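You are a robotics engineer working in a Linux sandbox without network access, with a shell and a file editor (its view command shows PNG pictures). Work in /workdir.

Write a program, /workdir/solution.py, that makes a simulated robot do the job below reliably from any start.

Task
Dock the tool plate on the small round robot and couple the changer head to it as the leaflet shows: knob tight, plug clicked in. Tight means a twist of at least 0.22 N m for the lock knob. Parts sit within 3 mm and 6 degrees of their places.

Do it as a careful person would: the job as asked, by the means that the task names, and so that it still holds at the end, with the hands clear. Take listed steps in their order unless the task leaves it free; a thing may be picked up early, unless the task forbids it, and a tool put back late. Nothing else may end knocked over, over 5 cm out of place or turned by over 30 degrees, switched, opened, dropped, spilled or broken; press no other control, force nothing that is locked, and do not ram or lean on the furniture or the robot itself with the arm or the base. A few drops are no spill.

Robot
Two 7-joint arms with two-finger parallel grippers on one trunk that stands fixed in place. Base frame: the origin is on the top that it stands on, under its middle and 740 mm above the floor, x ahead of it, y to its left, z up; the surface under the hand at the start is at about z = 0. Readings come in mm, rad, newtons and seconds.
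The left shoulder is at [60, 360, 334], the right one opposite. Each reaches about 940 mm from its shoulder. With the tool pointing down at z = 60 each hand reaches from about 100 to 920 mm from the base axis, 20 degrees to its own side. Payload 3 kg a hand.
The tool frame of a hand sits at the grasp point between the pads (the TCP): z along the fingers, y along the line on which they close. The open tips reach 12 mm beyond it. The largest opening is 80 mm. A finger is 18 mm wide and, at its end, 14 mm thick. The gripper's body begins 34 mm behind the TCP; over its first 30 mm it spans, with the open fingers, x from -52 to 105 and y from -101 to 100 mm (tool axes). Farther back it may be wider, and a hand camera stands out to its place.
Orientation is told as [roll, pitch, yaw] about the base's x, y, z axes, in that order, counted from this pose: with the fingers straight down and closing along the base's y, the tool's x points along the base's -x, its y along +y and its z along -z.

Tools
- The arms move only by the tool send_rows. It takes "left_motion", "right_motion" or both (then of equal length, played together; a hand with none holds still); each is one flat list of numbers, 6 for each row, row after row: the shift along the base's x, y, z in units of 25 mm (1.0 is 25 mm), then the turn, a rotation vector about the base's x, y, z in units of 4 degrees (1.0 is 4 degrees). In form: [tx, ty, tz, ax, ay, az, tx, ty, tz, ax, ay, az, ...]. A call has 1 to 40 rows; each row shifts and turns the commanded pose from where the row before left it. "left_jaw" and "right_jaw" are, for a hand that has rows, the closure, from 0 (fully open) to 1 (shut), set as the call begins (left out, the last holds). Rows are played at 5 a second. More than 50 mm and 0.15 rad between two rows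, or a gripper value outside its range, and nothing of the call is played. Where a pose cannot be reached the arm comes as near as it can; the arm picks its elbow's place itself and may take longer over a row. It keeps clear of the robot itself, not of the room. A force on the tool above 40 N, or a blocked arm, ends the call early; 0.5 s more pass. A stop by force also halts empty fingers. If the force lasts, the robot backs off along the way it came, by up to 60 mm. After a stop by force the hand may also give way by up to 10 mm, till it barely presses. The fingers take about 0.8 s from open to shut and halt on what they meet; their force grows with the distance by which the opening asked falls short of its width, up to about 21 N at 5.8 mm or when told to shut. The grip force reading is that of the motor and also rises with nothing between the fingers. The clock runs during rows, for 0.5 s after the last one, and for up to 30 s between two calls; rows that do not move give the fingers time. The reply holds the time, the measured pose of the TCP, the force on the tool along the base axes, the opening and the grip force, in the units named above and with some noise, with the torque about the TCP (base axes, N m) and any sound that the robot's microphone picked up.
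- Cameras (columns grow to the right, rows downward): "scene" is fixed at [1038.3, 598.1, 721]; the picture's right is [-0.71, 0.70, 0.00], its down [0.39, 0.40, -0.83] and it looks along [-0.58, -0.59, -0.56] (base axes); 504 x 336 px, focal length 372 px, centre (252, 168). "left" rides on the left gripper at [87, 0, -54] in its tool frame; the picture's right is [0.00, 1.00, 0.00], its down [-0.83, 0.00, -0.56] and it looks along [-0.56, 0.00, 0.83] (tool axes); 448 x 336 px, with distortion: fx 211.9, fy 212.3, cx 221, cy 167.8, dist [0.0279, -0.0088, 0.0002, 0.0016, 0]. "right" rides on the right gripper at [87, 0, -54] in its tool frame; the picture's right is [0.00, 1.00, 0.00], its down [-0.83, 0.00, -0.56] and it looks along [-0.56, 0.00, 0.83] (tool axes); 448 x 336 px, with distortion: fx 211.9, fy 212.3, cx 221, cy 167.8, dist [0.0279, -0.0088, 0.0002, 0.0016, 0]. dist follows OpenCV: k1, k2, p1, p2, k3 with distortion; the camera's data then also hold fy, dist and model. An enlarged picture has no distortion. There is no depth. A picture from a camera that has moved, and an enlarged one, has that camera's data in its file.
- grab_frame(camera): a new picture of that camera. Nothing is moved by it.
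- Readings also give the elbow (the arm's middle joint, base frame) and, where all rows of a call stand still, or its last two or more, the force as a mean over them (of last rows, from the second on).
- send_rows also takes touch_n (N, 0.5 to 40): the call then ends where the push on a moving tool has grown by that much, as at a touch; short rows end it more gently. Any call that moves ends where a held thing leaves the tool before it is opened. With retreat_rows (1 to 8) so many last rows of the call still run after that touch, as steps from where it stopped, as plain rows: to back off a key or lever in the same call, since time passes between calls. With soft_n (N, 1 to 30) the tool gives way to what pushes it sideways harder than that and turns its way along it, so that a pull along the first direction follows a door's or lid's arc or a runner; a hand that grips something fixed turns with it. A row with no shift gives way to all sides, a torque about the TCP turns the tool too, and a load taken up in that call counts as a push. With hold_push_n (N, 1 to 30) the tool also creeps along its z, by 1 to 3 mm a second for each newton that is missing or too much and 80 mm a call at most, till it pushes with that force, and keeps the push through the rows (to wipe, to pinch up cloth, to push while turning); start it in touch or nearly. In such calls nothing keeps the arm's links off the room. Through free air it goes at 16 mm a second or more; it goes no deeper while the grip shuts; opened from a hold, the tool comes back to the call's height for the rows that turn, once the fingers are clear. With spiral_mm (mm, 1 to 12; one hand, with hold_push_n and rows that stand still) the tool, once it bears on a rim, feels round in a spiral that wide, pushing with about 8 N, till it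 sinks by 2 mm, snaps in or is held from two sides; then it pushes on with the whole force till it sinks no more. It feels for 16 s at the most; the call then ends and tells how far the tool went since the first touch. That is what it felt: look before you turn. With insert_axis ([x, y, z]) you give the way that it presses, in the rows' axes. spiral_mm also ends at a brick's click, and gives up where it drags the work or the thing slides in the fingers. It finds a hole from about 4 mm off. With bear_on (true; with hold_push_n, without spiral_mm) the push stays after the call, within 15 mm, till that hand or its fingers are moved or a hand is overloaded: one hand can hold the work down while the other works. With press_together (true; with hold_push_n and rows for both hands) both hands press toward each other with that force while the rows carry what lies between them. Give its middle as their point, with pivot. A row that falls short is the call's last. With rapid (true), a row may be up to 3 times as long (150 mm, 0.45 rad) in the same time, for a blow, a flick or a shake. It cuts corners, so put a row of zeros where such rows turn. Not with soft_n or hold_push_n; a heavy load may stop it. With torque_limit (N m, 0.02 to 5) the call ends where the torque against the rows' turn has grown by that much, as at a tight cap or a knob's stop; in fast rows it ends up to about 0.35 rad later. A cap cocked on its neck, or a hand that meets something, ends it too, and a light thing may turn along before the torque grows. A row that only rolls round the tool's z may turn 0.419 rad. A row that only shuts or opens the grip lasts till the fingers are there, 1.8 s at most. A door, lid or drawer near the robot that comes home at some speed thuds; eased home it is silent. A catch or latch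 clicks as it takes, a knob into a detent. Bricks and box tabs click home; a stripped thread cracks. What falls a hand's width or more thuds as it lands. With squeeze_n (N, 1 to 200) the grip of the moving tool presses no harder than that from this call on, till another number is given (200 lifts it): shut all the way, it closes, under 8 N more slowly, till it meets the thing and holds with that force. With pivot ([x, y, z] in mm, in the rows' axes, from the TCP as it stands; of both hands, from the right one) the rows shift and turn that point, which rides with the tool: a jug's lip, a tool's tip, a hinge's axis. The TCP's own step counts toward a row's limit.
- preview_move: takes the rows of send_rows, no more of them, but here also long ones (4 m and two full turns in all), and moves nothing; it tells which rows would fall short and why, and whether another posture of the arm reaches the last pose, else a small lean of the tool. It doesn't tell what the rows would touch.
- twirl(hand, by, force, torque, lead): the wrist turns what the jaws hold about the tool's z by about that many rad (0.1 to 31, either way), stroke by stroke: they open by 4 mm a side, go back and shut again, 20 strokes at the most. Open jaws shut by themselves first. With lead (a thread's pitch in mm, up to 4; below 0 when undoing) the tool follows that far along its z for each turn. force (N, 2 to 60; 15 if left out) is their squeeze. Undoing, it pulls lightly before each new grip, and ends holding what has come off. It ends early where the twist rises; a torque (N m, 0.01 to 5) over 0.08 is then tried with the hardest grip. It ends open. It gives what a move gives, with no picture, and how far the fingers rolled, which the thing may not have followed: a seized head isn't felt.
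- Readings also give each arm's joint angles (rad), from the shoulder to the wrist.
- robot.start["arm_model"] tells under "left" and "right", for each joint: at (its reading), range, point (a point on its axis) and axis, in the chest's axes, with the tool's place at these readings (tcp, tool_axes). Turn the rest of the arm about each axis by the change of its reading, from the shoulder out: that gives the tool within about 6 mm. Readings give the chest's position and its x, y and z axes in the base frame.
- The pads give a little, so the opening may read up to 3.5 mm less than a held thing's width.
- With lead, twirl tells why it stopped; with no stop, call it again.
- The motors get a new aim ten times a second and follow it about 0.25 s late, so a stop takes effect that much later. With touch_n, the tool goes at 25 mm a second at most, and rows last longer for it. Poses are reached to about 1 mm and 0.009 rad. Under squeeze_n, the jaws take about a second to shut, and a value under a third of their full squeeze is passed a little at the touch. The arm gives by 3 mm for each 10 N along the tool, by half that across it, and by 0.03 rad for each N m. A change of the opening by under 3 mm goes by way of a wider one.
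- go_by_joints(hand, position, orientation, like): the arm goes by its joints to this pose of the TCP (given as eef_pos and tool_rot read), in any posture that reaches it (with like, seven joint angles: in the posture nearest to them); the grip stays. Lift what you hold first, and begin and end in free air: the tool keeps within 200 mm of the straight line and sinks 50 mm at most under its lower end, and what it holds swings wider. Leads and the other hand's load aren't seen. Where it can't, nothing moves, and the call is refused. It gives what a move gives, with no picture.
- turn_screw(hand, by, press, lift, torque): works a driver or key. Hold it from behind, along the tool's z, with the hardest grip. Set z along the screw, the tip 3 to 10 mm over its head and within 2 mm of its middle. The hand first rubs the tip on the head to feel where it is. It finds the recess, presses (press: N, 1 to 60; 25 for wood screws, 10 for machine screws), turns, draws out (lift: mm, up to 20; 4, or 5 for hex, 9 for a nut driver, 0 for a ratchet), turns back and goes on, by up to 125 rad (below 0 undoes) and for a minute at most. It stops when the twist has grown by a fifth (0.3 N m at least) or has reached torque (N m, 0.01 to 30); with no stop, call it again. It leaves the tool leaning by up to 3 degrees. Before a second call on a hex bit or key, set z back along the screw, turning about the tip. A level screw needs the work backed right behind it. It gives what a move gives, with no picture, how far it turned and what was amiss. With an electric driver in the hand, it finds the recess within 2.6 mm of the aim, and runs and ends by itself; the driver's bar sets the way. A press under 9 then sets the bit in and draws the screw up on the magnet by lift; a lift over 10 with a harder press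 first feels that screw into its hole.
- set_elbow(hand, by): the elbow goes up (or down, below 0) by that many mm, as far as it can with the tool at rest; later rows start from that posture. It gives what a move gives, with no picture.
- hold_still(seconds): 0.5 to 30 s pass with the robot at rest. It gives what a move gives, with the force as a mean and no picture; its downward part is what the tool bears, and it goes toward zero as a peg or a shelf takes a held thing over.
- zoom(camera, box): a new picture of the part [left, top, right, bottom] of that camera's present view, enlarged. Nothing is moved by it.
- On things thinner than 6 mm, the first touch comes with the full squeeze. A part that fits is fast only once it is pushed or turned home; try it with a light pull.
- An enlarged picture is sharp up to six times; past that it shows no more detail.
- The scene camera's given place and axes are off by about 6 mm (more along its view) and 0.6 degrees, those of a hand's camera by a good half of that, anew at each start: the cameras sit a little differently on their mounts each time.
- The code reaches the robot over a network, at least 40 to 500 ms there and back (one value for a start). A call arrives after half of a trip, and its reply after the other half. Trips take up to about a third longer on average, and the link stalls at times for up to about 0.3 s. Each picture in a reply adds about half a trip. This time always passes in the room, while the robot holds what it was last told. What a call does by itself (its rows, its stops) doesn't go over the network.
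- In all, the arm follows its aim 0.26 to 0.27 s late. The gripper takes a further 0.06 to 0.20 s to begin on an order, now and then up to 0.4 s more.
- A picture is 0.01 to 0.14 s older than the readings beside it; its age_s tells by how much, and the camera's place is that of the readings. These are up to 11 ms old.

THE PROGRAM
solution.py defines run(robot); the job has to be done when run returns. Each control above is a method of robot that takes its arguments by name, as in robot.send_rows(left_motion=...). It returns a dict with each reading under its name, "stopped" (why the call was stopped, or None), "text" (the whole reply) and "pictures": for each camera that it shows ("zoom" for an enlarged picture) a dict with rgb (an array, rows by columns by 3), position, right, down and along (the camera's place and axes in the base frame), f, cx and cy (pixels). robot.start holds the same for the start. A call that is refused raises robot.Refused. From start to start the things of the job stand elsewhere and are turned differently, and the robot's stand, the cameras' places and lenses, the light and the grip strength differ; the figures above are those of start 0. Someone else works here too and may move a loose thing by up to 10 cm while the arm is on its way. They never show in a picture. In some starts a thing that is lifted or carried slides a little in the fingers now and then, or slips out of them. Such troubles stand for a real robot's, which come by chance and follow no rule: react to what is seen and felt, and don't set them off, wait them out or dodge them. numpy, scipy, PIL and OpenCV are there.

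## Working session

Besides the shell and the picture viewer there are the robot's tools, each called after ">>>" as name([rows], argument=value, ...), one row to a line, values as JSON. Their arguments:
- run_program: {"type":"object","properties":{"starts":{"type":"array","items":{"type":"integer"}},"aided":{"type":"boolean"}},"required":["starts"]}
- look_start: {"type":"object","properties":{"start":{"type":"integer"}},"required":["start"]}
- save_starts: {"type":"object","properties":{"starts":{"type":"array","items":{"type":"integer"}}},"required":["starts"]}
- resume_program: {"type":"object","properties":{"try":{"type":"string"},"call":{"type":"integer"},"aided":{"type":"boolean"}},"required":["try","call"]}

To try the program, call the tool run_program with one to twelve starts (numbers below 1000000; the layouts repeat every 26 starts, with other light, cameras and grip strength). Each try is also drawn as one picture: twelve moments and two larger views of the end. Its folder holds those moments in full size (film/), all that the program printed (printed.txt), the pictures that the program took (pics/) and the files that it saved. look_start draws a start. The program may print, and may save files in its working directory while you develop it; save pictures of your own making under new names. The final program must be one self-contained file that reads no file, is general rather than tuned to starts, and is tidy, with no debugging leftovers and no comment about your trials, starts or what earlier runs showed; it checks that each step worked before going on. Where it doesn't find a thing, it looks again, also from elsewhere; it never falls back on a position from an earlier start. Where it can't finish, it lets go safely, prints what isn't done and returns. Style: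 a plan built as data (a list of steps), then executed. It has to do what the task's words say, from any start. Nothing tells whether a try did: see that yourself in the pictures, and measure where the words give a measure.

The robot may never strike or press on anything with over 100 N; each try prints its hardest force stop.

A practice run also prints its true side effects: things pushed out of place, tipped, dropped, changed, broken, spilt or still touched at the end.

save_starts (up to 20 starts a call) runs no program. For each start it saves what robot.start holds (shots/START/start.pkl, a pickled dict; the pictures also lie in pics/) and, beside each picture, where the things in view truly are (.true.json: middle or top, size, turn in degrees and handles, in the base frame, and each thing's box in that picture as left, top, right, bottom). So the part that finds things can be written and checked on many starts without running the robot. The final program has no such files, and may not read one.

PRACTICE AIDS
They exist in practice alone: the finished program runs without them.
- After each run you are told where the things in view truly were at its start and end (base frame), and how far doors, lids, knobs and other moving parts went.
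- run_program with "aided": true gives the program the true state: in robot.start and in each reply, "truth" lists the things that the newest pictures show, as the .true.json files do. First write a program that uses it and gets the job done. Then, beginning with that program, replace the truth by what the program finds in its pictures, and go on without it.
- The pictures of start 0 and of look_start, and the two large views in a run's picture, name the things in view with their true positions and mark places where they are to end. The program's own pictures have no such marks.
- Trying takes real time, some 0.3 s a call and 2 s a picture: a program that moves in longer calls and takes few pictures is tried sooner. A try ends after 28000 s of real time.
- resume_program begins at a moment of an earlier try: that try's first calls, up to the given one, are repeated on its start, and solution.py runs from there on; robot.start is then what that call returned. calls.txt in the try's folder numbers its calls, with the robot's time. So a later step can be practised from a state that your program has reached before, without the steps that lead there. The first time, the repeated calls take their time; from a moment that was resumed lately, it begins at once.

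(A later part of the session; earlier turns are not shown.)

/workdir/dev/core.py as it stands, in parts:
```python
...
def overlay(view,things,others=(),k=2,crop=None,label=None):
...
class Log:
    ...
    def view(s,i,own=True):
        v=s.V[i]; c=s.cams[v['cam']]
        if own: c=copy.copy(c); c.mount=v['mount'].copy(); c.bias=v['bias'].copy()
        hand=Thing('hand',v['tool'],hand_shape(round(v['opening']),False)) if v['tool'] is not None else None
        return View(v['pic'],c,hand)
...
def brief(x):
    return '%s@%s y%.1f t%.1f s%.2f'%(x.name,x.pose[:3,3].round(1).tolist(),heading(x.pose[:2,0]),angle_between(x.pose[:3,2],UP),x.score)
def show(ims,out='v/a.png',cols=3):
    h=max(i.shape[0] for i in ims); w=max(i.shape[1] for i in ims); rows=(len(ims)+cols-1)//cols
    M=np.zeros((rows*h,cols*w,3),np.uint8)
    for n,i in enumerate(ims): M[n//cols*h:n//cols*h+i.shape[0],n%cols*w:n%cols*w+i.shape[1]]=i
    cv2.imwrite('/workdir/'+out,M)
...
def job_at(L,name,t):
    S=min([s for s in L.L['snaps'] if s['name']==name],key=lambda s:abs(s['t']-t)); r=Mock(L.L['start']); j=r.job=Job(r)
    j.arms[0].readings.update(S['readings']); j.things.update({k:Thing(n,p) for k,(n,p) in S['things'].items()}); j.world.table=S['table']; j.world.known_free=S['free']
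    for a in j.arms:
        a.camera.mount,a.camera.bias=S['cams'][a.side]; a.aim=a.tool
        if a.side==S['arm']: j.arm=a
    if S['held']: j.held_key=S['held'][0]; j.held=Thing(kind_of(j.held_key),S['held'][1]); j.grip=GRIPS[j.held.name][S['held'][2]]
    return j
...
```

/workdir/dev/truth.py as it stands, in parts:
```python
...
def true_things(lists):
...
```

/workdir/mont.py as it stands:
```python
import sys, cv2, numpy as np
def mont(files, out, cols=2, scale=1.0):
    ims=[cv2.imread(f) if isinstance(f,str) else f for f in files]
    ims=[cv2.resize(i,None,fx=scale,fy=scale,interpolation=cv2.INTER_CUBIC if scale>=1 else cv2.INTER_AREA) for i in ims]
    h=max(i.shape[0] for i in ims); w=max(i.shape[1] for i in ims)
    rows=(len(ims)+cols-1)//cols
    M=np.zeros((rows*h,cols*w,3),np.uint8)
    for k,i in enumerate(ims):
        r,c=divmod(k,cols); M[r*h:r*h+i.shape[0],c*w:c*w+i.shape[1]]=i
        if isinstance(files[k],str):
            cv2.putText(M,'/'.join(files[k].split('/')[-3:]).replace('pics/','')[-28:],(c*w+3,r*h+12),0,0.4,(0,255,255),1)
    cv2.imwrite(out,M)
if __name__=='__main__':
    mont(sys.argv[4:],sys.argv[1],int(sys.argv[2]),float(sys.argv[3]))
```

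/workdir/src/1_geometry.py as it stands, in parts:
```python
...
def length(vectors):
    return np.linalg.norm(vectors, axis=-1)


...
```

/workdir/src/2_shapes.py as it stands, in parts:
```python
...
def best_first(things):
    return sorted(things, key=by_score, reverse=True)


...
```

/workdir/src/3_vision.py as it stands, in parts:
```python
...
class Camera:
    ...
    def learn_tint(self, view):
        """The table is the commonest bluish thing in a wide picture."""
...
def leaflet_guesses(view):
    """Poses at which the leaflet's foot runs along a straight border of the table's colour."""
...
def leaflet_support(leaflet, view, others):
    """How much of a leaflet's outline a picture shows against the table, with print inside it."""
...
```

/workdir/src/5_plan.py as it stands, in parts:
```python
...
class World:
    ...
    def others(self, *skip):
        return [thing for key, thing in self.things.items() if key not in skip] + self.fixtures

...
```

```bash
cd /workdir && sed -n 1,300p src/6_job.py
```

```text
# ----------------------------------------------------------------------------------------- job

@dataclass(frozen=True)
class Step:
    """Bring a part to its seat on a base.

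    `seat` is where its foot ends up, `depth` how far it sinks to get there, and `proud` how far
    above the seat it comes to rest before it is screwed or pressed home.
    """
    action: str
    part: str
    base: str
    seat: tuple
    depth: float
    proud: float = 0


PLAN = [
    Step("set_in", "blue post", "round robot", (-38, 0, 88), 12),
    Step("set_in", "orange post", "round robot", (38, 0, 88), 12),
    Step("set_in", "plate", "round robot", (0, 0, 124), 13),
    Step("set_in", "pin 1", "plate", (*PIN_HOLES[0], 4), 12),
    Step("set_in", "pin 2", "plate", (*PIN_HOLES[1], 4), 12),
    Step("set_in", "head", "plate", (0, 0, 16), 38),
    Step("screw_on", "knob", "head", (0, 0, 26), 12, proud=8),
    Step("click_in", "plug", "head", (64, 0, 16), 10, proud=4),
]
SEARCH_ORDER = ("holder", "plate", "head", "knob", "plug", "blue post", "orange post", "pin 1", "pin 2")
ATTEMPTS = 12
SURE = 0.5
THREAD_PITCH = 1.25
TIGHTENING_TWIST = 0.35


def kind_of(key):
    return key.rstrip(" 12")


class Job:
    """Carries out the plan, checking each step by touch and by eye."""

    def __init__(self, robot):
        readings = dict(robot.start)
        self.arms = [Arm(robot, side, readings) for side in ("left", "right")]
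        self.scene = Camera(robot, "scene")
        self.world = World(self.arms)
        self.things = self.world.things
        self.held = self.held_key = self.grip = None
        self.last_seen, self.mirages, self.on_thread = {}, [], False

    # Getting about.

    def travel(self, arm, goal, opening=None, onward=None):
        """Take a clear path to a state, from which another can be reached. False if there is none."""
        held = self.held if arm is self.arm else None
        for states in self.world.routes(arm, goal, opening or arm.opening, [self.held_key], held)[:2]:
            whole = states if onward is None else np.vstack([states, spaced([goal, onward], 30)[1:]])
            if self.make_room(arm, whole) and arm.can_play(whole):
                self.arm = arm
                self.follow(arm, states, opening)
                if length(arm.state[:3] - goal[:3]) > 10:
                    raise Trouble("the arm fell short of its goal")
                return True
        return False

    def follow(self, arm, states, opening=None):
        """Play a path. Near the table's edge, lift the elbow before it strays and feel the way."""
        while len(states):
            count = self.world.rows_on_course(arm, states)
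            if count < min(3, len(states)):
                arm.lift_elbow()
                count = max(self.world.rows_on_course(arm, states), 2)
            risky = self.world.overhang(arm.postures(states[:count])) > 2 * OVERHANG
            count = np.r_[risky != risky[0], True].argmax()
            self.checked(arm.play(states[:count], opening, **({"touch_n": 10} if risky[0] else {})))
            states = states[count:]
        self.world.note_free(arm.silhouette(OVERHANG + 5))

    def visit(self, viewpoints):
        """Go to the best viewpoint that can be got to. False if there is none."""
        return any(self.travel(choice.arm, choice.state, 80) for choice in viewpoints[:6])

    def approach(self, choices, height, opening=None):
        """Go to some height above the best choice that can be got to, and return that choice."""
        for choice in choices[:8]:
            if self.travel(choice.arm, raised(choice.state, height), choice.grip.opening if choice.grip else opening,
                           choice.state):
                return choice
            self.world.failures.append(choice)
        return None

    def other(self, arm):
        return self.arms[arm is self.arms[0]]

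    def make_room(self, arm, states):
        """See that the other arm is clear of these states and, if it can be, of the way on to the work."""
        over_work = arm.unwound([[*self.centre[:2], 220, yaw, 0] for yaw in (0, 90, 180, 270)])
        onward = np.linspace(np.r_[states[-1, :2], 240, states[-1, 3:]], over_work[0], 5)
        idle, needed, wanted = self.other(arm), arm.balls(arm.track(states)), arm.postures([*onward, *over_work])
        gap, later_gap = (self.world.gap_between(idle.balls(idle.joints), balls)[0] for balls in (needed, wanted))
        return any(min(gap, later_gap) > least or self.park(idle, needed, wanted, least) or gap > least for least in ARM_GAPS)

    def park(self, arm, needed, wanted, least_gap):
        """Take an empty hand out of the way of some postures of the other arm. False if there is no way out."""
        standing = self.other(arm).balls(self.other(arm).joints)
        passing_gap = min(least_gap, self.world.gap_between(arm.balls(arm.joints), standing)[0] - 15)
        for choice in self.world.parkings(arm, needed, wanted, least_gap)[:6]:
            for route in self.world.routes(arm, choice.state, arm.opening, [self.held_key]):
                if self.world.gap_between(arm.postures(route), standing).min() > passing_gap and arm.can_play(route):
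                    self.follow(arm, route)
                    if self.world.gap_between(arm.balls(arm.joints), needed)[0] < ARM_GAPS[0]:
                        arm.lift_elbow()
                    return True
        return False

    def holds(self):
        return abs(self.arm.opening - self.grip.width) < 4.5

    def checked(self, reply):
        if self.held and not self.holds():
            raise Trouble(f"the {self.held_key} has left the fingers")
        if reply["stopped"]:
            raise Trouble(reply["stopped"])

    def rise(self):
        self.checked(self.arm.shift(HOVER * UP, 20))

    # Looking.

    def prepare(self):
        """Find the round robot, survey the table round it, and tune both hand cameras on its rings."""
        self.things.clear()
        overviews = [self.scene.take(), *(arm.look() for arm in self.arms)]
        self.things["round robot"] = find_drum(overviews[0])
        self.world.note_free(overviews[0].eye[None])
        for view in overviews:
            self.note_table(view)
        self.arm = min(self.arms, key=lambda arm: abs(length(self.centre - arm.shoulder * (1, 1, 0)) - 500))
        views = [view for azimuth in self.compass(4) for view in self.survey(azimuth)]
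        self.note_leaflet(overviews + views)
        for arm in (self.arm, self.other(self.arm)):
            self.calibrate(arm)
        self.note_leaflet(views, self.things.get("leaflet"))
        for key in SEARCH_ORDER:
            self.things.update({key: part for part in self.sightings(key, views)[:1] if part.score > SURE})

    @property
    def centre(self):
        return self.things["round robot"].pose[:3, 3] * (1, 1, 0)

    def compass(self, count):
        """Directions all round, in an order that the wrist can follow without unwinding."""
        azimuths = [self.arm.unwound([*self.centre, 360 * i / count, 0])[3] for i in range(count)]
        return sorted(azimuths, key=lambda yaw: yaw * np.sign(np.mean(azimuths) - self.arm.state[3] + 1e-6))

    def panorama(self, viewpoints):
        """Two pictures side by side from the best of some viewpoints."""
        if not self.visit(viewpoints):
            return []
        views = [self.arm.look_at_pixel((column, 0), 1.75) for column in (0, self.arm.camera.size[0])]
        for view in views:
            self.note_table(view)
        return views

    def survey(self, azimuth, radius=270, distance=480):
        """Pictures of the table, looking outward from the round robot."""
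        return self.panorama(self.world.viewpoints(self.arms, self.arm, self.centre + radius * direction(azimuth), distance,
                                                   yaws=azimuth + np.array([0, -20, 20]), pitches=(0, 12, -12)))

    def note_table(self, view):
        """Widen the known table by what a picture shows of it, less the doubt that grows with distance."""
        for border in table_region(view):
            points = view.at_height(border[::4, 0], 0)
            doubt = 5 + 0.012 * length(points - view.eye) ** 2 / view.eye[2]
            points += doubt[:, None] * unit(self.centre - points)
            self.world.table = hull_of(self.world.table, points[doubt < 60, :2])

    def note_leaflet(self, views, known=None):
        others = self.world.others("leaflet")
        leaflet = refine(known, views, [10, 10, 0, 0, 0, 3], others, reaches=(8, 4)) if known else find_leaflet(views, others)
        if leaflet:
            self.things["leaflet"] = leaflet

    def calibrate(self, arm):
        """Look at the rings from several sides to learn how the camera sits on the hand."""
        known, top = self.things["round robot"], self.centre + 100 * UP
        for distance in (300, 380, 250):
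            if self.visit(self.world.viewpoints([arm], arm, top, distance, ["round robot"])):
                views = [arm.look(top, 150)]
                found = find_rings(self.centre, views[0])
                if found:
                    break
        else:
            raise Trouble("the round robot's rings are not to be seen")
        top = moved(found.pose, 100 * UP)
        for azimuth, distance, pitch in zip(self.compass(4), (150, 210, 150, 210), (0, 20, 20, 0)):
            if self.visit(self.world.viewpoints([arm], arm, top, distance, yaws=azimuth + np.array([0, -25, 25]),
                                                pitches=(pitch, pitch - 15))):
                views.append(arm.look(top, 65))
        found = tune_camera(found, views)
        if found.score < SURE:
            raise Trouble("the camera could not be tuned on the rings")
        if known.name == "drum":
            self.things["round robot"] = found
        else:
            arm.set_bias(known.pose[:3, 3] - found.pose[:3, 3])

    def sightings(self, key, views, may_lie=False, guess=None):
        """Where these pictures may show a part, the likeliest first. Places where a grip found nothing count less."""
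        others = self.world.others(key)
        found = [thing for view in views for thing in search(kind_of(key), view, others, may_lie)]
        found += [judged(guess, view, others) for view in views if guess]
        for thing in found:
            thing.score -= 0.15 * sum(length(thing.middle - place) < 15 for place in self.mirages)
        return best_first(found)

    def forget(self, key):
        if key in self.things:
            self.last_seen[key] = self.things.pop(key).middle

    def outlooks(self, key):
        """Pictures from more and more places: where the part was last seen, then all round."""
        if key in self.last_seen:
            for distance, yaws in ((320, YAWS[::2]), (400, self.arm.state[3] + np.array([120, 150, 180, 210, 240]))):
                yield self.panorama(self.world.viewpoints(self.arms, self.arm, self.last_seen[key] * (1, 1, 0), distance,
                                                          ["round robot"], yaws))
        for count, radius, distance in ((4, 200, 480), (7, 170, 340), (7, 430, 400)):
            for azimuth in self.compass(count):
                if self.world.beyond(self.centre + radius * direction(azimuth), self.world.table) < 0:
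                    yield self.survey(azimuth, radius, distance)

    def guesses(self, step):
        """Where a missing part may be: in its seat if it was lost there, else where pictures suggest."""
        seat = self.seat_of(step) @ pose(step.proud * UP)
        if step.part in self.last_seen and length((self.last_seen[step.part] - seat[:3, 3])[:2]) < 15:
            yield Thing(kind_of(step.part), seat)
        tried = []
        for views in self.outlooks(step.part):
            for guess in self.sightings(step.part, views, may_lie=True):
                if guess.score > 0.33 and all(length(guess.middle - place) > 20 for place in tried):
                    tried.append(guess.middle)
                    yield guess

    def inspect(self, key, guess):
        """Take a close look at where a part may be, and note how it rests there. False if it is not there."""
        world = self.world.with_thing(key, guess)
        if not self.visit(world.viewpoints(self.arms, self.arm, guess.middle, 200, [key])):
            return False
        view = self.arm.look(guess.middle, min(guess.shape.radius, 70) + 30)
        found = [part for part in self.sightings(key, [view], True, guess) if part.score > SURE]
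        self.things.update({key: part for part in found[:1]})
        return bool(found)

    def find(self, step):
        """Make sure that a part's place is known."""
        if step.part not in self.things and not any(self.inspect(step.part, guess) for guess in self.guesses(step)):
            self.mirages.clear()
            raise DeadEnd(f"the {step.part} is not to be seen")

    def look_again(self, key):
        """Measure a loose part from close by, unless it is hidden. One that has gone is forgotten."""
        part, others = self.things[key], self.world.others(key)
        view = self.arm.look(part.middle, min(part.shape.radius, 70) + 22)
        if visible_share(part, view, others) > 0.3:
            part = self.things[key] = judged(slide(part, view, 14, others), view, others)
            if part.score < 0.45:
                self.forget(key)
                raise Trouble(f"the {key} is not where it was")
        return part

    def look_in_hand(self):
        """Measure how the held part lies in the fingers. Returns the picture."""
        tool = self.arm.tool
        part = self.held.at(tool @ self.held.pose)
        view = self.arm.look(part.middle, min(part.shape.radius, 40) + 18)
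        part = fit_in_hand(part, view, tool)
        if part.score < 0.25:
            raise Trouble(f"the {self.held_key} cannot be made out in the fingers")
        self.held = in_hand(part, tool)
        return view

    # Picking up and setting down.

    def seat_of(self, step):
        return self.things[step.base].pose @ pose(step.seat)

    def grasps(self, step, world):
        """A part that is to be screwed on has to be in line with the hand."""
        return world.grasps(step.part, self.seat_of(step), self.arm, 3 if step.action == "screw_on" else 90)

    def fetch(self, step):
        """Get the part into a grip from which it can be seated."""
        for turn in range(6):
            self.find(step)
            choices = self.grasps(step, self.world)
            choice = self.approach(choices, HOVER)
            if choice:
                self.pick(step.part, choice)
                if choice.direct:
```

```bash
cd /workdir && sed -n 301,600p src/6_job.py
```

```text
                    return
                self.set_down(step)
            elif not choices or turn > 1:
                self.push_clear(step)
        raise Trouble(f"no good grip on the {step.part}")

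    def pick(self, key, choice):
        arm, planned = self.arm, self.things[key]

        def grasp_on(part):
            state = state_of(part.pose @ inverse(planned.pose) @ tool_poses(choice.state)[0])
            return np.r_[state[:3], choice.state[3] + wrapped(state[3] - choice.state[3]), choice.state[4]]

        state = grasp_on(self.look_again(key))
        self.world.failures.append(choice)
        if not np.isfinite(self.world.rate(arm, state[None], choice.grip.opening, [key], margin=1.2)[0]):
            raise Trouble(f"the {key} stands too close to something for this grip")
        arm.settle(raised(state, HOVER - 8), 1.2)
        self.checked(arm.glide(state, 5, touch_n=6))
        part = self.look_again(key)
        state = grasp_on(part)
        if length(state[:2] - arm.state[:2]) > 7:
            raise Trouble(f"the {key} has moved")
        arm.settle(state, 0.7)
        arm.set_opening(0)
        if abs(arm.opening - choice.grip.width) > 4:
            arm.set_opening(choice.grip.opening)
            self.mirages.append(part.middle)
            self.forget(key)
            raise Trouble(f"the fingers did not close on the {key}")
        self.world.failures.pop()
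        self.held, self.held_key, self.grip = in_hand(part, arm.tool), key, choice.grip
        self.held.pose[1, 3] -= moved(self.held.pose, choice.grip.tips * UP)[1]
        self.rise()

    def bring(self, seat, height):
        """Carry the held part to that height above a pose. Returns the hand state for the pose itself, if any."""
        choice = self.approach(self.world.placings(self.arm, self.held_key, self.held, self.grip, seat, 0.3), height)
        return choice.state if choice else None

    def state_for(self, seat, like):
        """The hand state, near a given one, that puts the held part at a pose."""
        held, tool = self.held.pose, tool_poses(like)[0]
        seat = tool @ in_hand(self.held.at(seat), tool).pose
        state = state_of(seat @ inverse(held))
        state[3] = like[3] + wrapped(state[3] - like[3])
        state[:3] += seat[:3, 3] - (tool_poses(state)[0] @ held)[:3, 3]
        return state

    def foot_height(self):
        return (self.arm.tool @ self.held.pose)[2, 3]

    def let_go(self, at=None):
        self.things[self.held_key] = self.held.at(self.arm.tool @ self.held.pose if at is None else at)
        self.held = self.held_key = None
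        self.arm.set_opening(min(self.grip.width + 12, 80))
        self.rise()

    def put_at(self, place):
        """Set the held part down on the table at a pose. False if that cannot be reached."""
        state = self.bring(place, 30)
        if state is None:
            return False
        self.look_in_hand()
        state = self.state_for(place, state)
        self.checked(self.arm.glide(raised(state, 8), 10))
        self.arm.glide(raised(state, -4), 1.5, touch_n=3)
        self.let_go(place)
        return True

    def set_down(self, step):
        """Put the held part on a free spot of the table, where it can be gripped better."""
        key, fallbacks = self.held_key, []
        for place in self.world.free_places(key):
            if self.world.placings(self.arm, key, self.held, self.grip, place, 0.3):
                later = self.grasps(step, self.world.with_thing(key, self.held.at(place)))
                if later and later[0].direct and self.put_at(place):
                    return
                fallbacks += [place] * bool(later)
        if not any(self.put_at(place) for place in fallbacks[:6]):
            raise DeadEnd(f"no place to set the {key} down")

    def push_clear(self, step):
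        """Slide a part that has no room round it for the hand."""
        key, part = step.part, self.things[step.part]
        topples = part.name in ROUND_PARTS and part.name != "knob" and upright(part)
        choice = None if topples else self.approach(self.world.pushes(key, self.seat_of(step), self.arm), HOVER, 0.1)
        if choice is None:
            self.forget(key)
            raise Trouble(f"the {key} is out of reach")
        self.world.failures.append(choice)
        self.checked(self.arm.glide(choice.state, 5, touch_n=6))
        self.arm.shift(choice.shift, 4, touch_n=15)
        self.things[key] = part.at(pose((self.arm.state[:3] - choice.state[:3] - choice.slack) * (1, 1, 0)) @ part.pose)
        self.arm.shift(-4 * unit(choice.shift), 4)
        self.rise()
        if not self.inspect(key, self.things[key]):
            self.forget(key)

    # Seating.

    def line_up(self, step):
        """Bring the part just above its seat. Returns the hand state that would seat it."""
        if not self.held:
            self.fetch(step)
        state = self.bring(self.seat_of(step), step.depth + 22)
        if state is None:
            self.set_down(step)
            raise Trouble(f"the {step.part} has to be gripped anew")
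        self.checked(self.arm.glide(raised(state, step.depth + 11), 8, touch_n=5))
        view = self.look_in_hand()
        self.adjust(step.base, view, [self.held.at(self.arm.tool @ self.held.pose)])
        state = self.state_for(self.seat_of(step), state)
        self.checked(self.arm.glide(raised(state, step.depth + 4), 8, touch_n=5))
        self.arm.settle(raised(state, step.depth + 4))
        return state

    def adjust(self, key, view, hiding=()):
        """Correct a seated thing's place by a picture, if that shows it well."""
        others = [*self.world.others(key, self.held_key), *hiding]
        thing = self.things[key]
        if len(outline(thing, view, others)[0]) > 45:
            found = refine(thing, [view], [0.7, 0.7, 0, 0, 0, 0.4], others, reaches=(5, 3, 2))
            if found.score > SURE:
                self.things[key] = found

    def lower(self, step, state, force):
        """Lower the part till it comes to rest, feeling for the hole if need be."""
        level = self.seat_of(step)[2, 3] + step.proud
        self.arm.shift((state[2] + step.proud - 4 - self.arm.state[2]) * UP, 2, touch_n=force)
        if self.foot_height() > level + 1.6:
            self.arm.play([self.arm.commanded] * 3, hold_push_n=12, spiral_mm=3, insert_axis=[0, 0, -1])
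        if not self.holds():
            raise Trouble(f"the {step.part} has left the fingers")
        if self.foot_height() > level + 1.6:
            raise Trouble(f"the {step.part} stops {self.foot_height() - level:.0f} mm short")

    def set_in(self, step):
        state = self.line_up(step)
        self.lower(step, state, 8)
        self.arm.settle(np.r_[state[:2], self.arm.state[2] + 0.5, state[3:]], 0.6)
        self.let_go()
        self.confirm(step)

    def screw_on(self, step):
        """Start the knob on the stud and turn it till the twist is reached with the knob down on the head."""
        if not self.on_thread:
            self.lower(step, self.line_up(step), 4)
            self.things[step.part], self.held, self.held_key = self.held.at(self.seat_of(step)), None, None
            self.on_thread = True
        else:
            self.return_to_knob(step)
        arm, axis, tight = self.arm, self.seat_of(step)[:3, 3] + (GRIPS["knob"][0].tips + FINGER_TIP[2]) * UP, False
        for _ in range(5):
            reply = arm.call("twirl", hand=arm.side, by=25, lead=THREAD_PITCH, torque=TIGHTENING_TWIST)
            arm.trust_readings(1.0)
            tight = "rose to the torque" in (reply["stopped"] or "")
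            if reply["stopped"]:
                break
            arm.settle(np.r_[axis[:2], max(arm.state[2], axis[2]), arm.state[3], 0], 0.8)
        excess = self.feel_top(self.things[step.part])
        if not tight or abs(excess) > 1.8:
            self.on_thread = -3 < excess < step.proud - 2.5
            if not self.on_thread:
                self.forget(step.part)
            raise Trouble(f"the knob is not tight; its top is {excess:.1f} mm above its place")

    def return_to_knob(self, step):
        choices = [choice for choice in self.grasps(step, self.world) if choice.state[4] == 0]
        choice = self.approach(choices, HOVER)
        if choice is None:
            raise Trouble("the knob is out of reach")
        self.checked(self.arm.glide(raised(choice.state, 3), 5, touch_n=6))

    def feel_top(self, part):
        """How much higher than expected shut fingers find a part's top."""
        arm, top = self.arm, part.skin[:, 2].max()
        state = np.r_[part.middle[:2], top + FINGER_TIP[2], arm.state[3], 0]
        self.checked(arm.glide(raised(state, 18), 10))
        arm.set_opening(8)
        arm.glide(raised(state, -5), 1.5, touch_n=3)
        excess = arm.state[2] - state[2]
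        self.rise()
        return excess

    def click_in(self, step):
        """Press the plug home, a little harder each time, till it is heard to click or stands a light pull."""
        state, arm = self.line_up(step), self.arm
        self.lower(step, state, 6)
        for force in (15, 22, 30):
            reply = arm.glide(raised(state, -force / 3), 1, touch_n=force)
            heard = any(sound in reply["text"] for sound in ("snap", "click"))
            if heard:
                break
        arm.glide(np.r_[state[:2], max(arm.state[2], state[2] - 0.5), state[3:]], 2)
        if not heard:
            if not arm.shift(5 * UP, 0.5, touch_n=2.5)["stopped"]:
                raise Trouble("the plug did not click in")
            arm.glide(state, 1, touch_n=6)
        self.let_go()
        self.confirm(step)

    def confirm(self, step):
        """See that a part sits in its seat, looking from elsewhere too before doubting it."""
        key, seat = step.part, self.seat_of(step)
        part, others = Thing(kind_of(key), seat), self.world.others(key)
        for yaw in (None, 90, -90):
            if yaw is not None:
                self.visit(self.world.viewpoints([self.arm], self.arm, part.middle, 190, [key],
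                                                 self.arm.state[3] + yaw + np.array([0, -30, 30, 180])))
            view = self.arm.look(part.middle, min(part.shape.radius, 60) + 15)
            slack = [1.5, 1.5, 0, 0, 0, 0 if part.name in ROUND_PARTS else 1.5]
            found = max((judged(guess, view, others, slack) for guess in (part, slide(part, view, 2, others))), key=by_score)
            if found.score > 0.36 and length(found.pose[:2, 3] - seat[:2, 3]) < 3:
                self.things[key] = found
                return
        self.forget(key)
        raise Trouble(f"the {key} does not sit in its place")

    # The whole job.

    def recover(self):
        """After trouble: note a part that has left the fingers, and get the hand up and clear."""
        arm = self.arm
        if self.held and not self.holds():
            self.things[self.held_key] = self.held.at(arm.tool @ self.held.pose)
            self.forget(self.held_key)
            self.held = self.held_key = None
        cramped = not np.isfinite(self.world.rate(arm, arm.state[None], arm.opening, [self.held_key], self.held, 20)[0])
        if cramped or arm.state[2] < 65:
            arm.shift(HOVER * UP, 10, touch_n=15)

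    def attempt(self, label, action, *arguments, tries=ATTEMPTS):
        """Do something, recovering from trouble and trying again. False if it never works."""
        self.world.failures.clear()
        spent = 0
        while spent < tries:
            try:
                if spent:
                    self.recover()
                action(*arguments)
                return True
            except Trouble as trouble:
                print(f"{label}: {trouble}")
                spent += trouble.weight
        return False

    def stand_back(self):
        """Put down whatever is still held, and take both hands away from the work."""
        self.recover()
        if self.held and not any(self.put_at(place) for place in self.world.free_places(self.held_key)[:12]):
            self.arm.shift(-self.arm.state[2] * UP, 5, touch_n=4)
            self.let_go()
        other = self.other(self.arm)
        if "round robot" in self.things and not self.park(self.arm, *[other.balls(other.joints)] * 2, ARM_GAPS[0]):
            self.rise()


def run(robot):
    job, remaining = Job(robot), list(PLAN)
    try:
        if job.attempt("survey", job.prepare, tries=3):
            while remaining and job.attempt(remaining[0].part, getattr(job, remaining[0].action), remaining[0]):
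                print(f"{remaining.pop(0).part}: done")
    finally:
        job.attempt("hands clear", job.stand_back, tries=2)
        print("Not done: " + ", ".join(step.part for step in remaining) if remaining else "The job is done.")
```

```bash
cd /workdir && cat dev/core.py dev/wrap.py dev/ed.py tr.sh dev/a26.py dev/a24.py
```

```text
import glob,pickle,json,time,sys
sys.path.insert(0,'/workdir')
for f in sorted(glob.glob('/workdir/src/*.py')): exec(compile(open(f).read(),f,'exec'))
from mont import mont
def overlay(view,things,others=(),k=2,crop=None,label=None):
    im=cv2.resize(view.rgb[...,::-1].astype(np.uint8),None,fx=k,fy=k,interpolation=cv2.INTER_CUBIC)
    for t in things:
        _,px,_=outline(t,view,[o for o in list(others)+list(things) if o is not t])
        for u in px: cv2.circle(im,(int(((u[0]+.5)*k-.5)*16),int(((u[1]+.5)*k-.5)*16)),12,(0,255,0) if 'plug' not in t.name else (255,0,255),-1,cv2.LINE_AA,4)
    if crop is not None:
        c=(view.project(things[0].middle)*k).astype(int); im=cv2.getRectSubPix(im,(2*crop,2*crop),(float(c[0]),float(c[1])))
    if label: cv2.putText(im,label,(4,16),0,.5,(0,255,255),1)
    return im
def tp(l):
    T=np.eye(4); T[:3,:3]=l['R']; T[:3,3]=l['p']; return T
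exec(open('/workdir/dev/truth.py').read())
class LR:
    def __init__(s,start): s.start=start
class Log:
    def __init__(s,run):
        s.dir='/workdir/runs/'+run; s.L=pickle.load(open(s.dir+'/log.pkl','rb')); s.r=LR(s.L['start'])
        s.cams={c:Camera(s.r,c) for c in ('scene','left','right')}; s.V=s.L['views']
    def view(s,i,own=True):
        v=s.V[i]; c=s.cams[v['cam']]
        if own: c=copy.copy(c); c.mount=v['mount'].copy(); c.bias=v['bias'].copy()
        hand=Thing('hand',v['tool'],hand_shape(round(v['opening']),False)) if v['tool'] is not None else None
        return View(v['pic'],c,hand)
    def things(s,i): return {k:Thing(n,p) for k,(n,p) in s.V[i]['things'].items()}
    def held(s,i):
        v=s.V[i]; return Thing(kind_of(v['held'][0]),v['tool']@v['held'][1]) if v['held'] else None
    def truth(s,i): return true_things([s.V[i]['truth']])
def brief(x):
    return '%s@%s y%.1f t%.1f s%.2f'%(x.name,x.pose[:3,3].round(1).tolist(),heading(x.pose[:2,0]),angle_between(x.pose[:3,2],UP),x.score)
def show(ims,out='v/a.png',cols=3):
    h=max(i.shape[0] for i in ims); w=max(i.shape[1] for i in ims); rows=(len(ims)+cols-1)//cols
    M=np.zeros((rows*h,cols*w,3),np.uint8)
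    for n,i in enumerate(ims): M[n//cols*h:n//cols*h+i.shape[0],n%cols*w:n%cols*w+i.shape[1]]=i
    cv2.imwrite('/workdir/'+out,M)
class Mock:
    """kinematic stand-in: rows are played exactly"""
    class Refused(Exception): pass
    def __init__(s,start): s.start=start; s.job=None
    def preview_move(s,**k): return {'text':''}
    def send_rows(s,**k):
        h='left' if 'left_motion' in k else 'right'; arm=[a for a in s.job.arms if a.side==h][0]; T=arm.aim.copy()
        for r in np.reshape(k[h+'_motion'],(-1,6)): T[:3,3]+=25*r[:3]; T[:3,:3]=Rotation.from_rotvec(4*r[3:],degrees=True).as_matrix()@T[:3,:3]
        st=arm.unwound(state_of(T),arm.joints[6]+np.radians(np.reshape(k[h+'_motion'],(-1,6))[:,5].sum()*4)*arm.roll_sign); q=arm.solve(st[None])[0][0]
        print('   move',h,len(k[h+'_motion'])//6,st.round().tolist())
        out={h+'_eef_pos':T[:3,3]-arm.camera.bias,h+'_tool_rot':Rotation.from_matrix((T@TOOL_DOWN)[:3,:3]).as_euler('xyz'),h+'_joint angles':q,'stopped':None,'text':''}
        if h+'_jaw' in k: out[h+'_gripper_width']=80*(1-k[h+'_jaw'])
        return out
def job_at(L,name,t):
    S=min([s for s in L.L['snaps'] if s['name']==name],key=lambda s:abs(s['t']-t)); r=Mock(L.L['start']); j=r.job=Job(r)
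    j.arms[0].readings.update(S['readings']); j.things.update({k:Thing(n,p) for k,(n,p) in S['things'].items()}); j.world.table=S['table']; j.world.known_free=S['free']
    for a in j.arms:
        a.camera.mount,a.camera.bias=S['cams'][a.side]; a.aim=a.tool
        if a.side==S['arm']: j.arm=a
    if S['held']: j.held_key=S['held'][0]; j.held=Thing(kind_of(j.held_key),S['held'][1]); j.grip=GRIPS[j.held.name][S['held'][2]]
    return j
def step_of(k): return [s for s in PLAN if s.part==k][0]
Mock.set_elbow=lambda s,**k:{'stopped':None}
def why(w,arm,states,opening,skip=(),held=None):
    """one word for each state"""
    out=[]
    q,ok=arm.solve(states); balls=arm.balls(q); tools=tool_poses(states); hand=hand_shape(round(opening))
    for i,s in enumerate(states):
        sl=np.r_[np.minimum(q[i]-arm.limits[:,0],arm.limits[:,1]-q[i])-[0,0,0,.04,0,0,.06],q[i,3]-.5]
        if not ok[i]: out.append('reach'); continue
        if sl.min()<.03: out.append('q%d'%(sl.argmin()+1)); continue
        back=inverse(tools[i]); G={}
        for t in w.others(*skip):
            p=t.skin; G['hand-'+t.name]=hand.distance(moved(back,p)).min()
            if held is not None: G['held-'+t.name]=held.distance(moved(back,p)).min()
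            p=p[length(p[:,:2]-arm.shoulder[:2])>190]
            if len(p): G['link-'+t.name]=(length(balls[i,FOREARM][:,None]-p).min(1)-BALL_RADII[FOREARM]).min()
        G['self']=(hand.distance(moved(back,balls[i,UPPER_ARM]))-BALL_RADII[UPPER_ARM]).min(); G['floor']=moved(tools[i],hand.corners)[:,2].min()
        k=min(G,key=G.get); oh=w.overhang(balls[i:i+1])[0]; out.append(('%s%.0f'%(k,G[k]) if G[k]<25 else '.')+('/oh%.0f'%oh if oh>5 else ''))
    return ' '.join(out)

# ======================= DEV WRAPPER
import pickle, time, traceback
LOG=dict(views=[],snaps=[],moves=[]); T0=time.time(); LOGF=open('dev.txt','w'); CUR={}
def dprint(*a):
    t=CUR['job'].arms[0].readings['time_s'] if 'job' in CUR else 0
    print('%6.1f'%t,*a,file=LOGF,flush=True)
class Spy:
    def __init__(s,r): s._r=r; s.start=r.start; s.Refused=r.Refused; s.truth=r.start.get('truth')
    def __getattr__(s,n):
        f=getattr(s._r,n)
        def g(**k):
            r=f(**k)
            if n=='zoom':
                j=CUR['job']; h=k['camera']; a=[a for a in j.arms if a.side==h]
                LOG['views'].append(dict(cam=h,pic=r['pictures']['zoom'],truth=r.get('truth'),tag='/'.join(STACK[-3:]),tool=a[0].tool if a else None,opening=a[0].opening if a else None,mount=a[0].camera.mount.copy() if a else np.zeros(6),bias=a[0].camera.bias.copy() if a else np.zeros(3),things={k:(t.name,t.pose.copy()) for k,t in j.things.items()},held=(j.held_key,j.held.pose.copy()) if j.held else None))
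                dprint('      pic',len(LOG['views'])-1,h)
            elif n=='preview_move':
                if 'fall short' in r['text']: dprint('      preview:',r['text'][:230].replace('\n',' '))
            else:
                h='left' if ('left_motion' in k or k.get('hand')=='left') else 'right'
                LOG['moves'].append((n,h,k,{a:b for a,b in r.items() if a not in ('pictures','truth')}))
                extra=[l for l in r['text'].split('\n') if not l.startswith(('left_','right_','chest','time_s','stopped','left joints','right joints'))]
                dprint('     ',n[:5],h[0],len(k.get(h+'_motion',[]))//6,{a:(round(b,2) if isinstance(b,float) else b) for a,b in k.items() if 'motion' not in a},r[h+'_eef_pos'],np.degrees(r[h+'_tool_rot']).round(1).tolist(),'F',r[h+'_force'],'w',r[h+'_gripper_width'],'q',np.round(r[h+'_joint angles'],1).tolist() if n!='send_rows' or len(k.get(h+'_motion',[]))>60 else '','TOUCH' if 'changed by as much' in (r['stopped'] or '') else (r['stopped'] or '').replace('stopped in ','')[:130],str(extra)[:300] if extra else '')
            return r
        return g
STACK=[]
def brief(x):
    if isinstance(x,Thing): return '%s@%s y%.1f t%.1f s%.2f'%(x.name,x.pose[:3,3].round(1).tolist(),heading(x.pose[:2,0]),angle_between(x.pose[:3,2],UP),x.score)
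    if isinstance(x,Step): return x.part
    if isinstance(x,Arm): return x.side
    if isinstance(x,Choice): return '%s c%.0f %s w%s d%s'%(x.arm.side,x.cost,x.state.round().tolist(),x.grip and x.grip.width,x.direct)
    if isinstance(x,(str,int,float)): return x
    return ''
def traced(name):
    f=getattr(Job,name)
    def g(self,*a,**k):
        CUR['job']=self; STACK.append(name); dprint(' '*len(STACK)+name,*[brief(x) for x in a]); c0=time.process_time()
        rd=self.arms[0].readings
        LOG['snaps'].append(dict(name=name,t=rd['time_s'],args=[brief(x) for x in a],readings={k:v for k,v in rd.items() if k not in ('pictures','truth','arm_model','text')},things={k:(t.name,t.pose.copy()) for k,t in self.things.items()},held=(self.held_key,self.held.pose.copy(),GRIPS[self.held.name].index(self.grip)) if self.held else None,table=self.world.table,free=self.world.known_free,arm=self.arm.side,cams={x.side:(x.camera.mount.copy(),x.camera.bias.copy()) for x in self.arms}))
        try:
            r=f(self,*a,**k); note=''
            if name=='look_in_hand': note='%s lean %.1f'%(brief(self.held),lean(self.held))
            if name=='calibrate': note='%s mount %s bias %s'%(brief(self.things['round robot']),a[0].camera.mount.round(2),a[0].camera.bias.round(2))
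            if name=='look_again': note=brief(r)
            if name=='adjust': note=brief(self.things[a[0]])
            if name=='confirm': note='%s seat %s'%(brief(self.things[a[0].part]),self.seat_of(a[0])[:3,3].round(1))
            if name=='lower': note='foot %.1f seat %.1f'%(self.foot_height(),self.seat_of(a[0])[2,3])
            if name=='prepare': note='; '.join(brief(self.things[k]) if k in self.things else k+' MISSING' for k in SEARCH_ORDER)
            if name=='inspect': note=brief(self.things[a[0]]) if r else 'NOT THERE'
            if name=='feel_top': note='%.2f'%r
            if name=='approach': note=brief(r) if r else 'NONE of %d'%len(a[0])
            if name=='note_leaflet': note=brief(self.things.get('leaflet'))
            if note or time.process_time()-c0>3: dprint(' '*len(STACK)+'=>',name,note,'cpu %.1f'%(time.process_time()-c0))
            return r
        except Trouble as t:
            dprint(' '*len(STACK)+'TROUBLE',name,t); raise
        finally: STACK.pop()
    setattr(Job,name,g)
for n in 'prepare survey note_leaflet calibrate inspect approach feel_top stand_back park find look_again look_in_hand fetch pick set_down push_clear line_up adjust lower set_in screw_on click_in confirm recover let_go carry_out'.split(): 
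    if hasattr(Job,n): traced(n)
_run=run
def run(robot):
    try: _run(Spy(robot))
    except Exception: dprint(traceback.format_exc()); print(traceback.format_exc()[-200:])
    finally:
        LOG['start']=robot.start; pickle.dump(LOG,open('log.pkl','wb')); print('real %.0f s cpu %.0f s from %s'%(time.time()-T0,time.process_time(),time.strftime('%H:%M:%S',time.gmtime(T0))))
def sub(f,a,b,n=1):
    f='/workdir/src/'+{'1':'1_geometry','2':'2_shapes','3':'3_vision','4':'4_arm','5':'5_plan','6':'6_job'}[f]+'.py' if len(f)==1 else f
    s=open(f).read(); assert s.count(a)>=1,(f,a); assert n==0 or s.count(a)==1,('many',f,a); open(f,'w').write(s.replace(a,b))

def between(f,a,b,new):
    f='/workdir/src/'+{'1':'1_geometry','2':'2_shapes','3':'3_vision','4':'4_arm','5':'5_plan','6':'6_job'}[f]+'.py'
    s=open(f).read(); assert s.count(a)==1,(a,s.count(a)); i=s.index(a); k=s.index(b,i) if b else len(s); open(f,'w').write(s[:i]+new+s[k:])
#!/bin/bash
# usage: tr.sh run_start [from] [to]
awk -v a=${2:-0} -v b=${3:-99999} '/Traceback/{exit} $1+0>=a && $1+0<=b' runs/$1/dev.txt | sed -E "s/send_ //; s/ \{\}//; s/(left|right)_jaw/jaw/; s/'//g; s/ +/ /g; s/ q *$//" | cut -c1-${W:-200}
exec(open('/workdir/dev/core.py').read())
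import os
for run in sorted(os.listdir('runs')):
  if run[:3] in sys.argv[1:]:
    L=Log(run); tr=true_things([V['truth'] for V in L.V[:12]][::-1]).get('leaflet'); S=[s for s in L.L['snaps'] if s['name']=='set_in'][0]
    if 'leaflet' not in S['things']: print(run,'none'); continue
    d=inverse(tr.pose)@S['things']['leaflet'][1]; print(run[:3]+'/'+run[9:],d[:2,3].round(),round(heading(d[:2,0]),1),end=' | ')
L=Log('014_start40'); th=Thing('leaflet',[s for s in L.L['snaps'] if s['name']=='set_in'][0]['things']['leaflet'][1]); tr=true_things([V['truth'] for V in L.V[:12]])['leaflet']
show([overlay(L.view(i,False),[th],k=1,label=str(i)) for i in range(9)],cols=3)
exec(open('/workdir/dev/core.py').read())
L=Log('014_start36'); S=[s for s in L.L['snaps'] if s['name']=='push_clear']; j=job_at(L,'push_clear',S[-1]['t']); j.things.pop('pin 1')
print([(c.cost,c.state.round()) for c in j.grasps(step_of('pin 2'),j.world)][:3])
L=Log('014_start43'); S=[s for s in L.L['snaps'] if s['name']=='push_clear']; j=job_at(L,'push_clear',S[0]['t']); w=j.world
key='plug'; part=j.things[key]; print(brief(part),part.pose[:3,2].round(2),brief(j.things['leaflet']))
points=w.skins(key)
for forward in np.array([(0,1,0),(0,-1,0),(0,0,1),(0,0,-1)])@part.pose[:3,:3].T:
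    r=[]
    for d in (35,55,80,110,140,180):
        there=part.at(pose(d*forward)@part.pose); g=w.with_thing(key,there).grasps(key,j.seat_of(step_of(key)),j.arm)
        r.append((int(there.distance(points).min()),bool(w.bears(there)),round(g[0].cost) if g else None))
    behind=part.middle+((part.skin-part.middle)@forward).min()*forward; n=0
    for arm in j.arms:
        st=arm.unwound([[*(behind-17*forward),heading(forward)+y,p] for y in (0,90,180,270) for p in range(-28,50,7)]); st[:,2]=np.abs(tool_poses(st)[:,2,:3])@FINGER_TIP+3
        n+=np.isfinite(w.rate_descent(arm,st,0)).sum()
    print(forward.round(2),r,n)
show([overlay(L.view(len(L.V)-2),[],k=1),overlay(L.view(len(L.V)-1),[part],k=1)],cols=2)
```

```bash
cd /workdir && cat > dev/a27.py <<'EOF'
exec(open('/workdir/dev/core.py').read())
run=sys.argv[1]
L=Log(run); S=[s for s in L.L['snaps'] if s['name']=='note_leaflet'][0]
n=[i for i,V in enumerate(L.V) if 'calibrate' in V['tag']][0]
views=[L.view(i) for i in range(n)]; j=job_at(L,'note_leaflet',S['t']); others=j.world.others('leaflet')
tr=true_things([V['truth'] for V in L.V[:12]][::-1])['leaflet']
for v in views: v.camera.learn_tint(v) if False else None
print('true',brief(tr),[round(leaflet_support(tr,v,others)) for v in views])
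t0=time.time()
G=[g for v in views for g in leaflet_guesses(v)]
print(len(G),time.time()-t0)
for g in G: g.parts=[leaflet_support(g,v,others) for v in views]; g.score=sum(g.parts)
print(time.time()-t0)
for g in best_first(G)[:6]: print(brief(g),np.round(g.parts).astype(int).tolist())
near=sorted(G,key=lambda g:length((g.skin-tr.skin)).mean())[:3]
for g in near: print('near',brief(g),np.round(g.parts).astype(int).tolist())
show([overlay(v,[tr],k=1,label=str(i)) for i,v in enumerate(views[:9])],cols=3)
EOF
python3 dev/a27.py 014_start40
```

```text
true leaflet@[744.0, 159.0, 0.0] y-93.0 t0.0 s0.00 [67, 53, 18, 0, 0, 0, 15, 38, 0, 0, 0]
395 0.12268280982971191
18.644726037979126
leaflet@[790.4, -216.0, 0.0] y91.0 t0.0 s222.30 [48, 3, 91, 0, 13, 20, 47, 0, 0, 0, 0]
leaflet@[788.5, -102.2, 0.0] y91.0 t0.0 s210.31 [52, 9, 78, 0, 0, 20, 51, 0, 0, 0, 0]
leaflet@[741.4, 161.3, 0.0] y-92.1 t0.0 s206.99 [65, 56, 18, 0, 0, 0, 30, 38, 0, 0, 0]
leaflet@[787.9, -102.3, 0.0] y91.3 t0.0 s206.44 [53, 9, 76, 0, 0, 20, 49, 0, 0, 0, 0]
leaflet@[787.9, -279.9, 0.0] y90.6 t0.0 s177.80 [37, -1, 86, 0, 21, 4, 31, 0, 0, 0, 0]
leaflet@[738.7, 161.7, 0.0] y-92.2 t0.0 s177.26 [37, 60, 18, 0, 0, 0, 31, 30, 0, 0, 0]
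near leaflet@[741.4, 161.3, 0.0] y-92.1 t0.0 s206.99 [65, 56, 18, 0, 0, 0, 30, 38, 0, 0, 0]
near leaflet@[738.7, 161.7, 0.0] y-92.2 t0.0 s177.26 [37, 60, 18, 0, 0, 0, 31, 30, 0, 0, 0]
near leaflet@[736.3, 161.9, 0.0] y-92.8 t0.0 s78.89 [-1, 63, 15, 0, 0, 0, 6, -5, 0, 0, 0]
```

View /workdir/v/a.png

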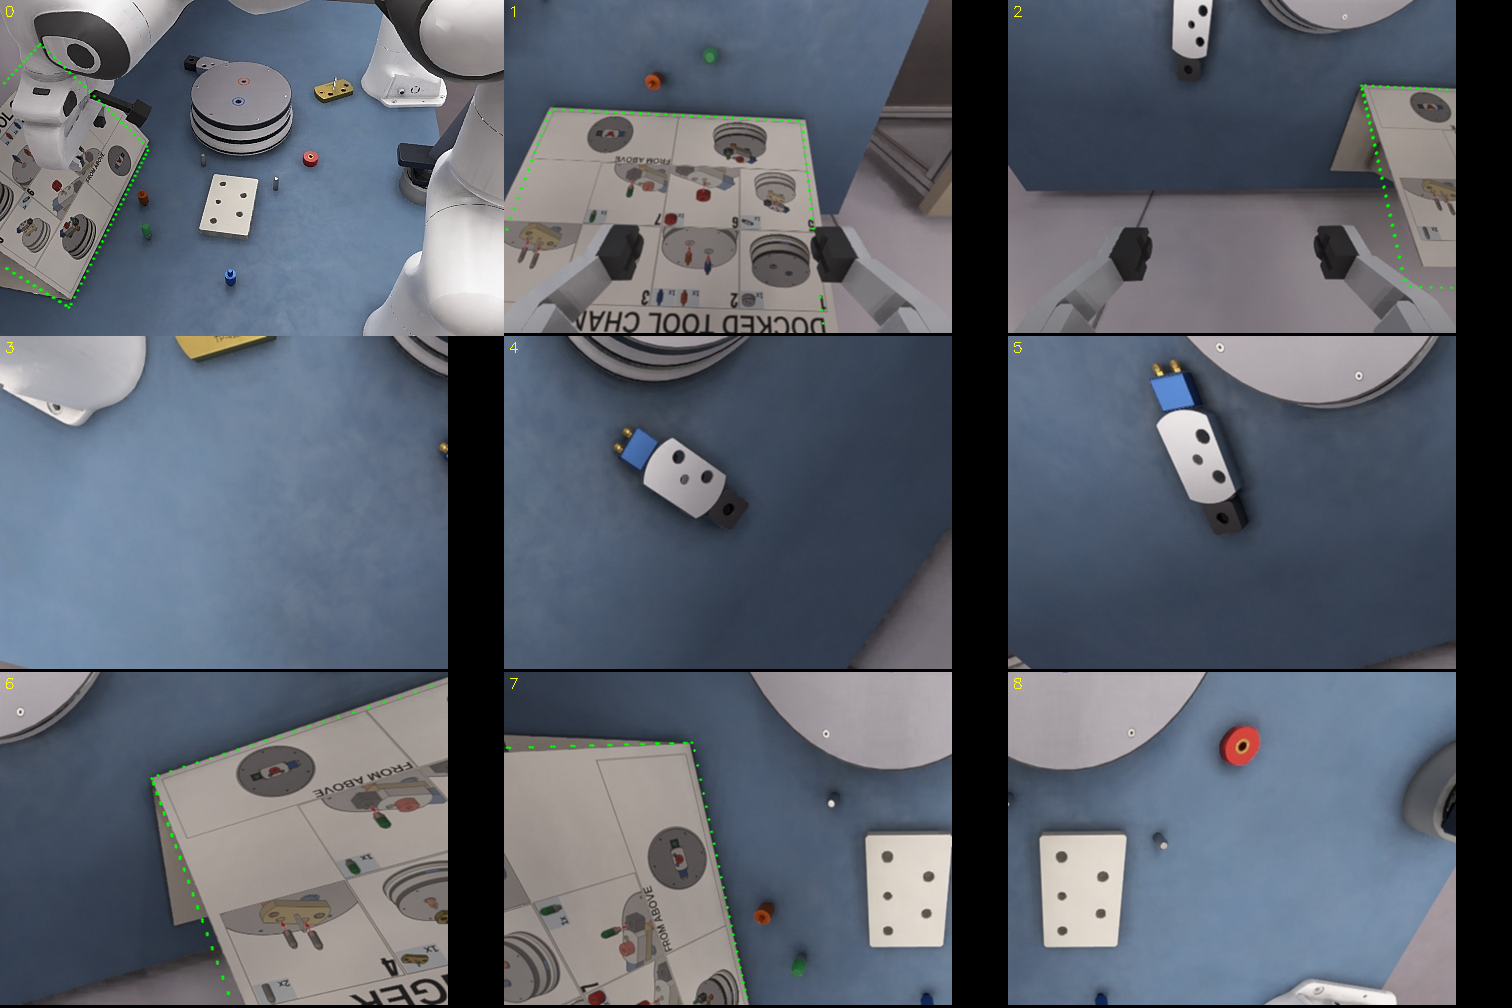

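```bash
cd /workdir && cat > dev/a28.py <<'EOF'
exec(open('/workdir/dev/core.py').read())
import os
for s in range(20):
    T=json.load(open(glob.glob('shots/%d/pics/*scene.true.json'%s)[0])); T=T if isinstance(T,list) else T.get('things',T)
    lf=[t for t in T if 'leaflet' in str(t.get('name'))]
    rr=[t for t in T if 'robot' in str(t.get('name'))]
    if s==0: print(lf,rr)
    if lf and rr:
        l=lf[0]; r=rr[0]
        print(s,{k:v for k,v in l.items() if k in('middle','size','turn')},r.get('middle'))
EOF
python3 dev/a28.py; cat dev/truth.py
```

```text
[{'name': 'leaflet', 'centre': [736.0, -381.0, 133.0], 'size': [420.0, 193.0, 265.0], 'yaw': -172.0, 'tilt': 0, 'foot_top_z': [0.0, 265.0], 'box': [0, 87, 175, 246]}] [{'name': 'small round robot', 'centre': [400.0, -80.0, 50.0], 'size': [252.0, 252.0, 100.0], 'yaw': -180.0, 'tilt': 0, 'foot_top_z': [0.0, 100.0], 'box': [208, 143, 290, 214]}]
0 {'size': [420.0, 193.0, 265.0]} None
1 {'size': [420.0, 193.0, 265.0]} None
2 {'size': [420.0, 193.0, 265.0]} None
3 {'size': [420.0, 193.0, 265.0]} None
4 {'size': [420.0, 193.0, 265.0]} None
5 {'size': [420.0, 193.0, 265.0]} None
6 {'size': [420.0, 193.0, 265.0]} None
7 {'size': [420.0, 193.0, 265.0]} None
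8 {'size': [420.0, 193.0, 265.0]} None
9 {'size': [420.0, 193.0, 265.0]} None
11 {'size': [420.0, 193.0, 265.0]} None
12 {'size': [420.0, 193.0, 265.0]} None
13 {'size': [420.0, 193.0, 265.0]} None
14 {'size': [420.0, 193.0, 265.0]} None
15 {'size': [420.0, 193.0, 265.0]} None
16 {'size': [420.0, 193.0, 265.0]} None
17 {'size': [420.0, 193.0, 265.0]} None
18 {'size': [420.0, 193.0, 265.0]} None
19 {'size': [420.0, 193.0, 265.0]} None
NAMES={'blue rest post':'blue post','orange rest post':'orange post','oval tool plate':'plate','guide pin':'pin','changer head':'head','lock knob':'knob','code plug':'plug','leaflet':'leaflet','small round robot':'round robot','peg holder':'holder'}
def true_thing(t):
    n=NAMES[t['name']]; c=np.array(t['centre'],float); T=pose((c[0],c[1],t['foot_top_z'][0]),t['yaw'])
    if n=='head': T=T@pose((2,0,0))
    return Thing(n,T)
def true_things(lists):
    seen={}
    for L in lists:
        for t in L: seen[(t['name'],tuple(np.round(np.array(t['centre'][:2])/4).astype(int)) if 'pin' in t['name'] else 0)]=t
    out={};k=0
    for t in seen.values():
        th=true_thing(t)
        if th.name=='pin': k+=1; out['pin %d'%k]=th
        else: out[th.name]=th
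    return out
def shot_things(i): return true_things([json.load(open('/workdir/shots/%d/pics/000_%s.true.json'%(i,c)))['things'] for c in ('scene','left','right')])
class FR:
    def __init__(s,i): s.start=pickle.load(open('/workdir/shots/%d/start.pkl'%i,'rb'))
SEATS=[('blue post',(-38,0,88)),('orange post',(38,0,88)),('plate',(0,0,124)),('pin 1',(-20,15,128)),('pin 2',(20,15,128)),('head',(0,0,140)),('knob',(0,0,166)),('plug',(64,0,156))]
def shot_view(i,c):
    s=pickle.load(open('/workdir/shots/%d/start.pkl'%i,'rb')); p=dict(s['pictures'][c]); hand=None
    if c!='scene':
        K=np.array([[p['f'],0,p['cx']-.5],[0,p['fy'],p['cy']-.5],[0,0,1]]); p['rgb']=cv2.undistort(p['rgb'],K,p['dist'])
        hand=Thing('hand',pose(s[c+'_eef_pos'])@TOOL_DOWN,hand_shape(80,False))
    return View(p,Camera(FR(i),c),hand)
```

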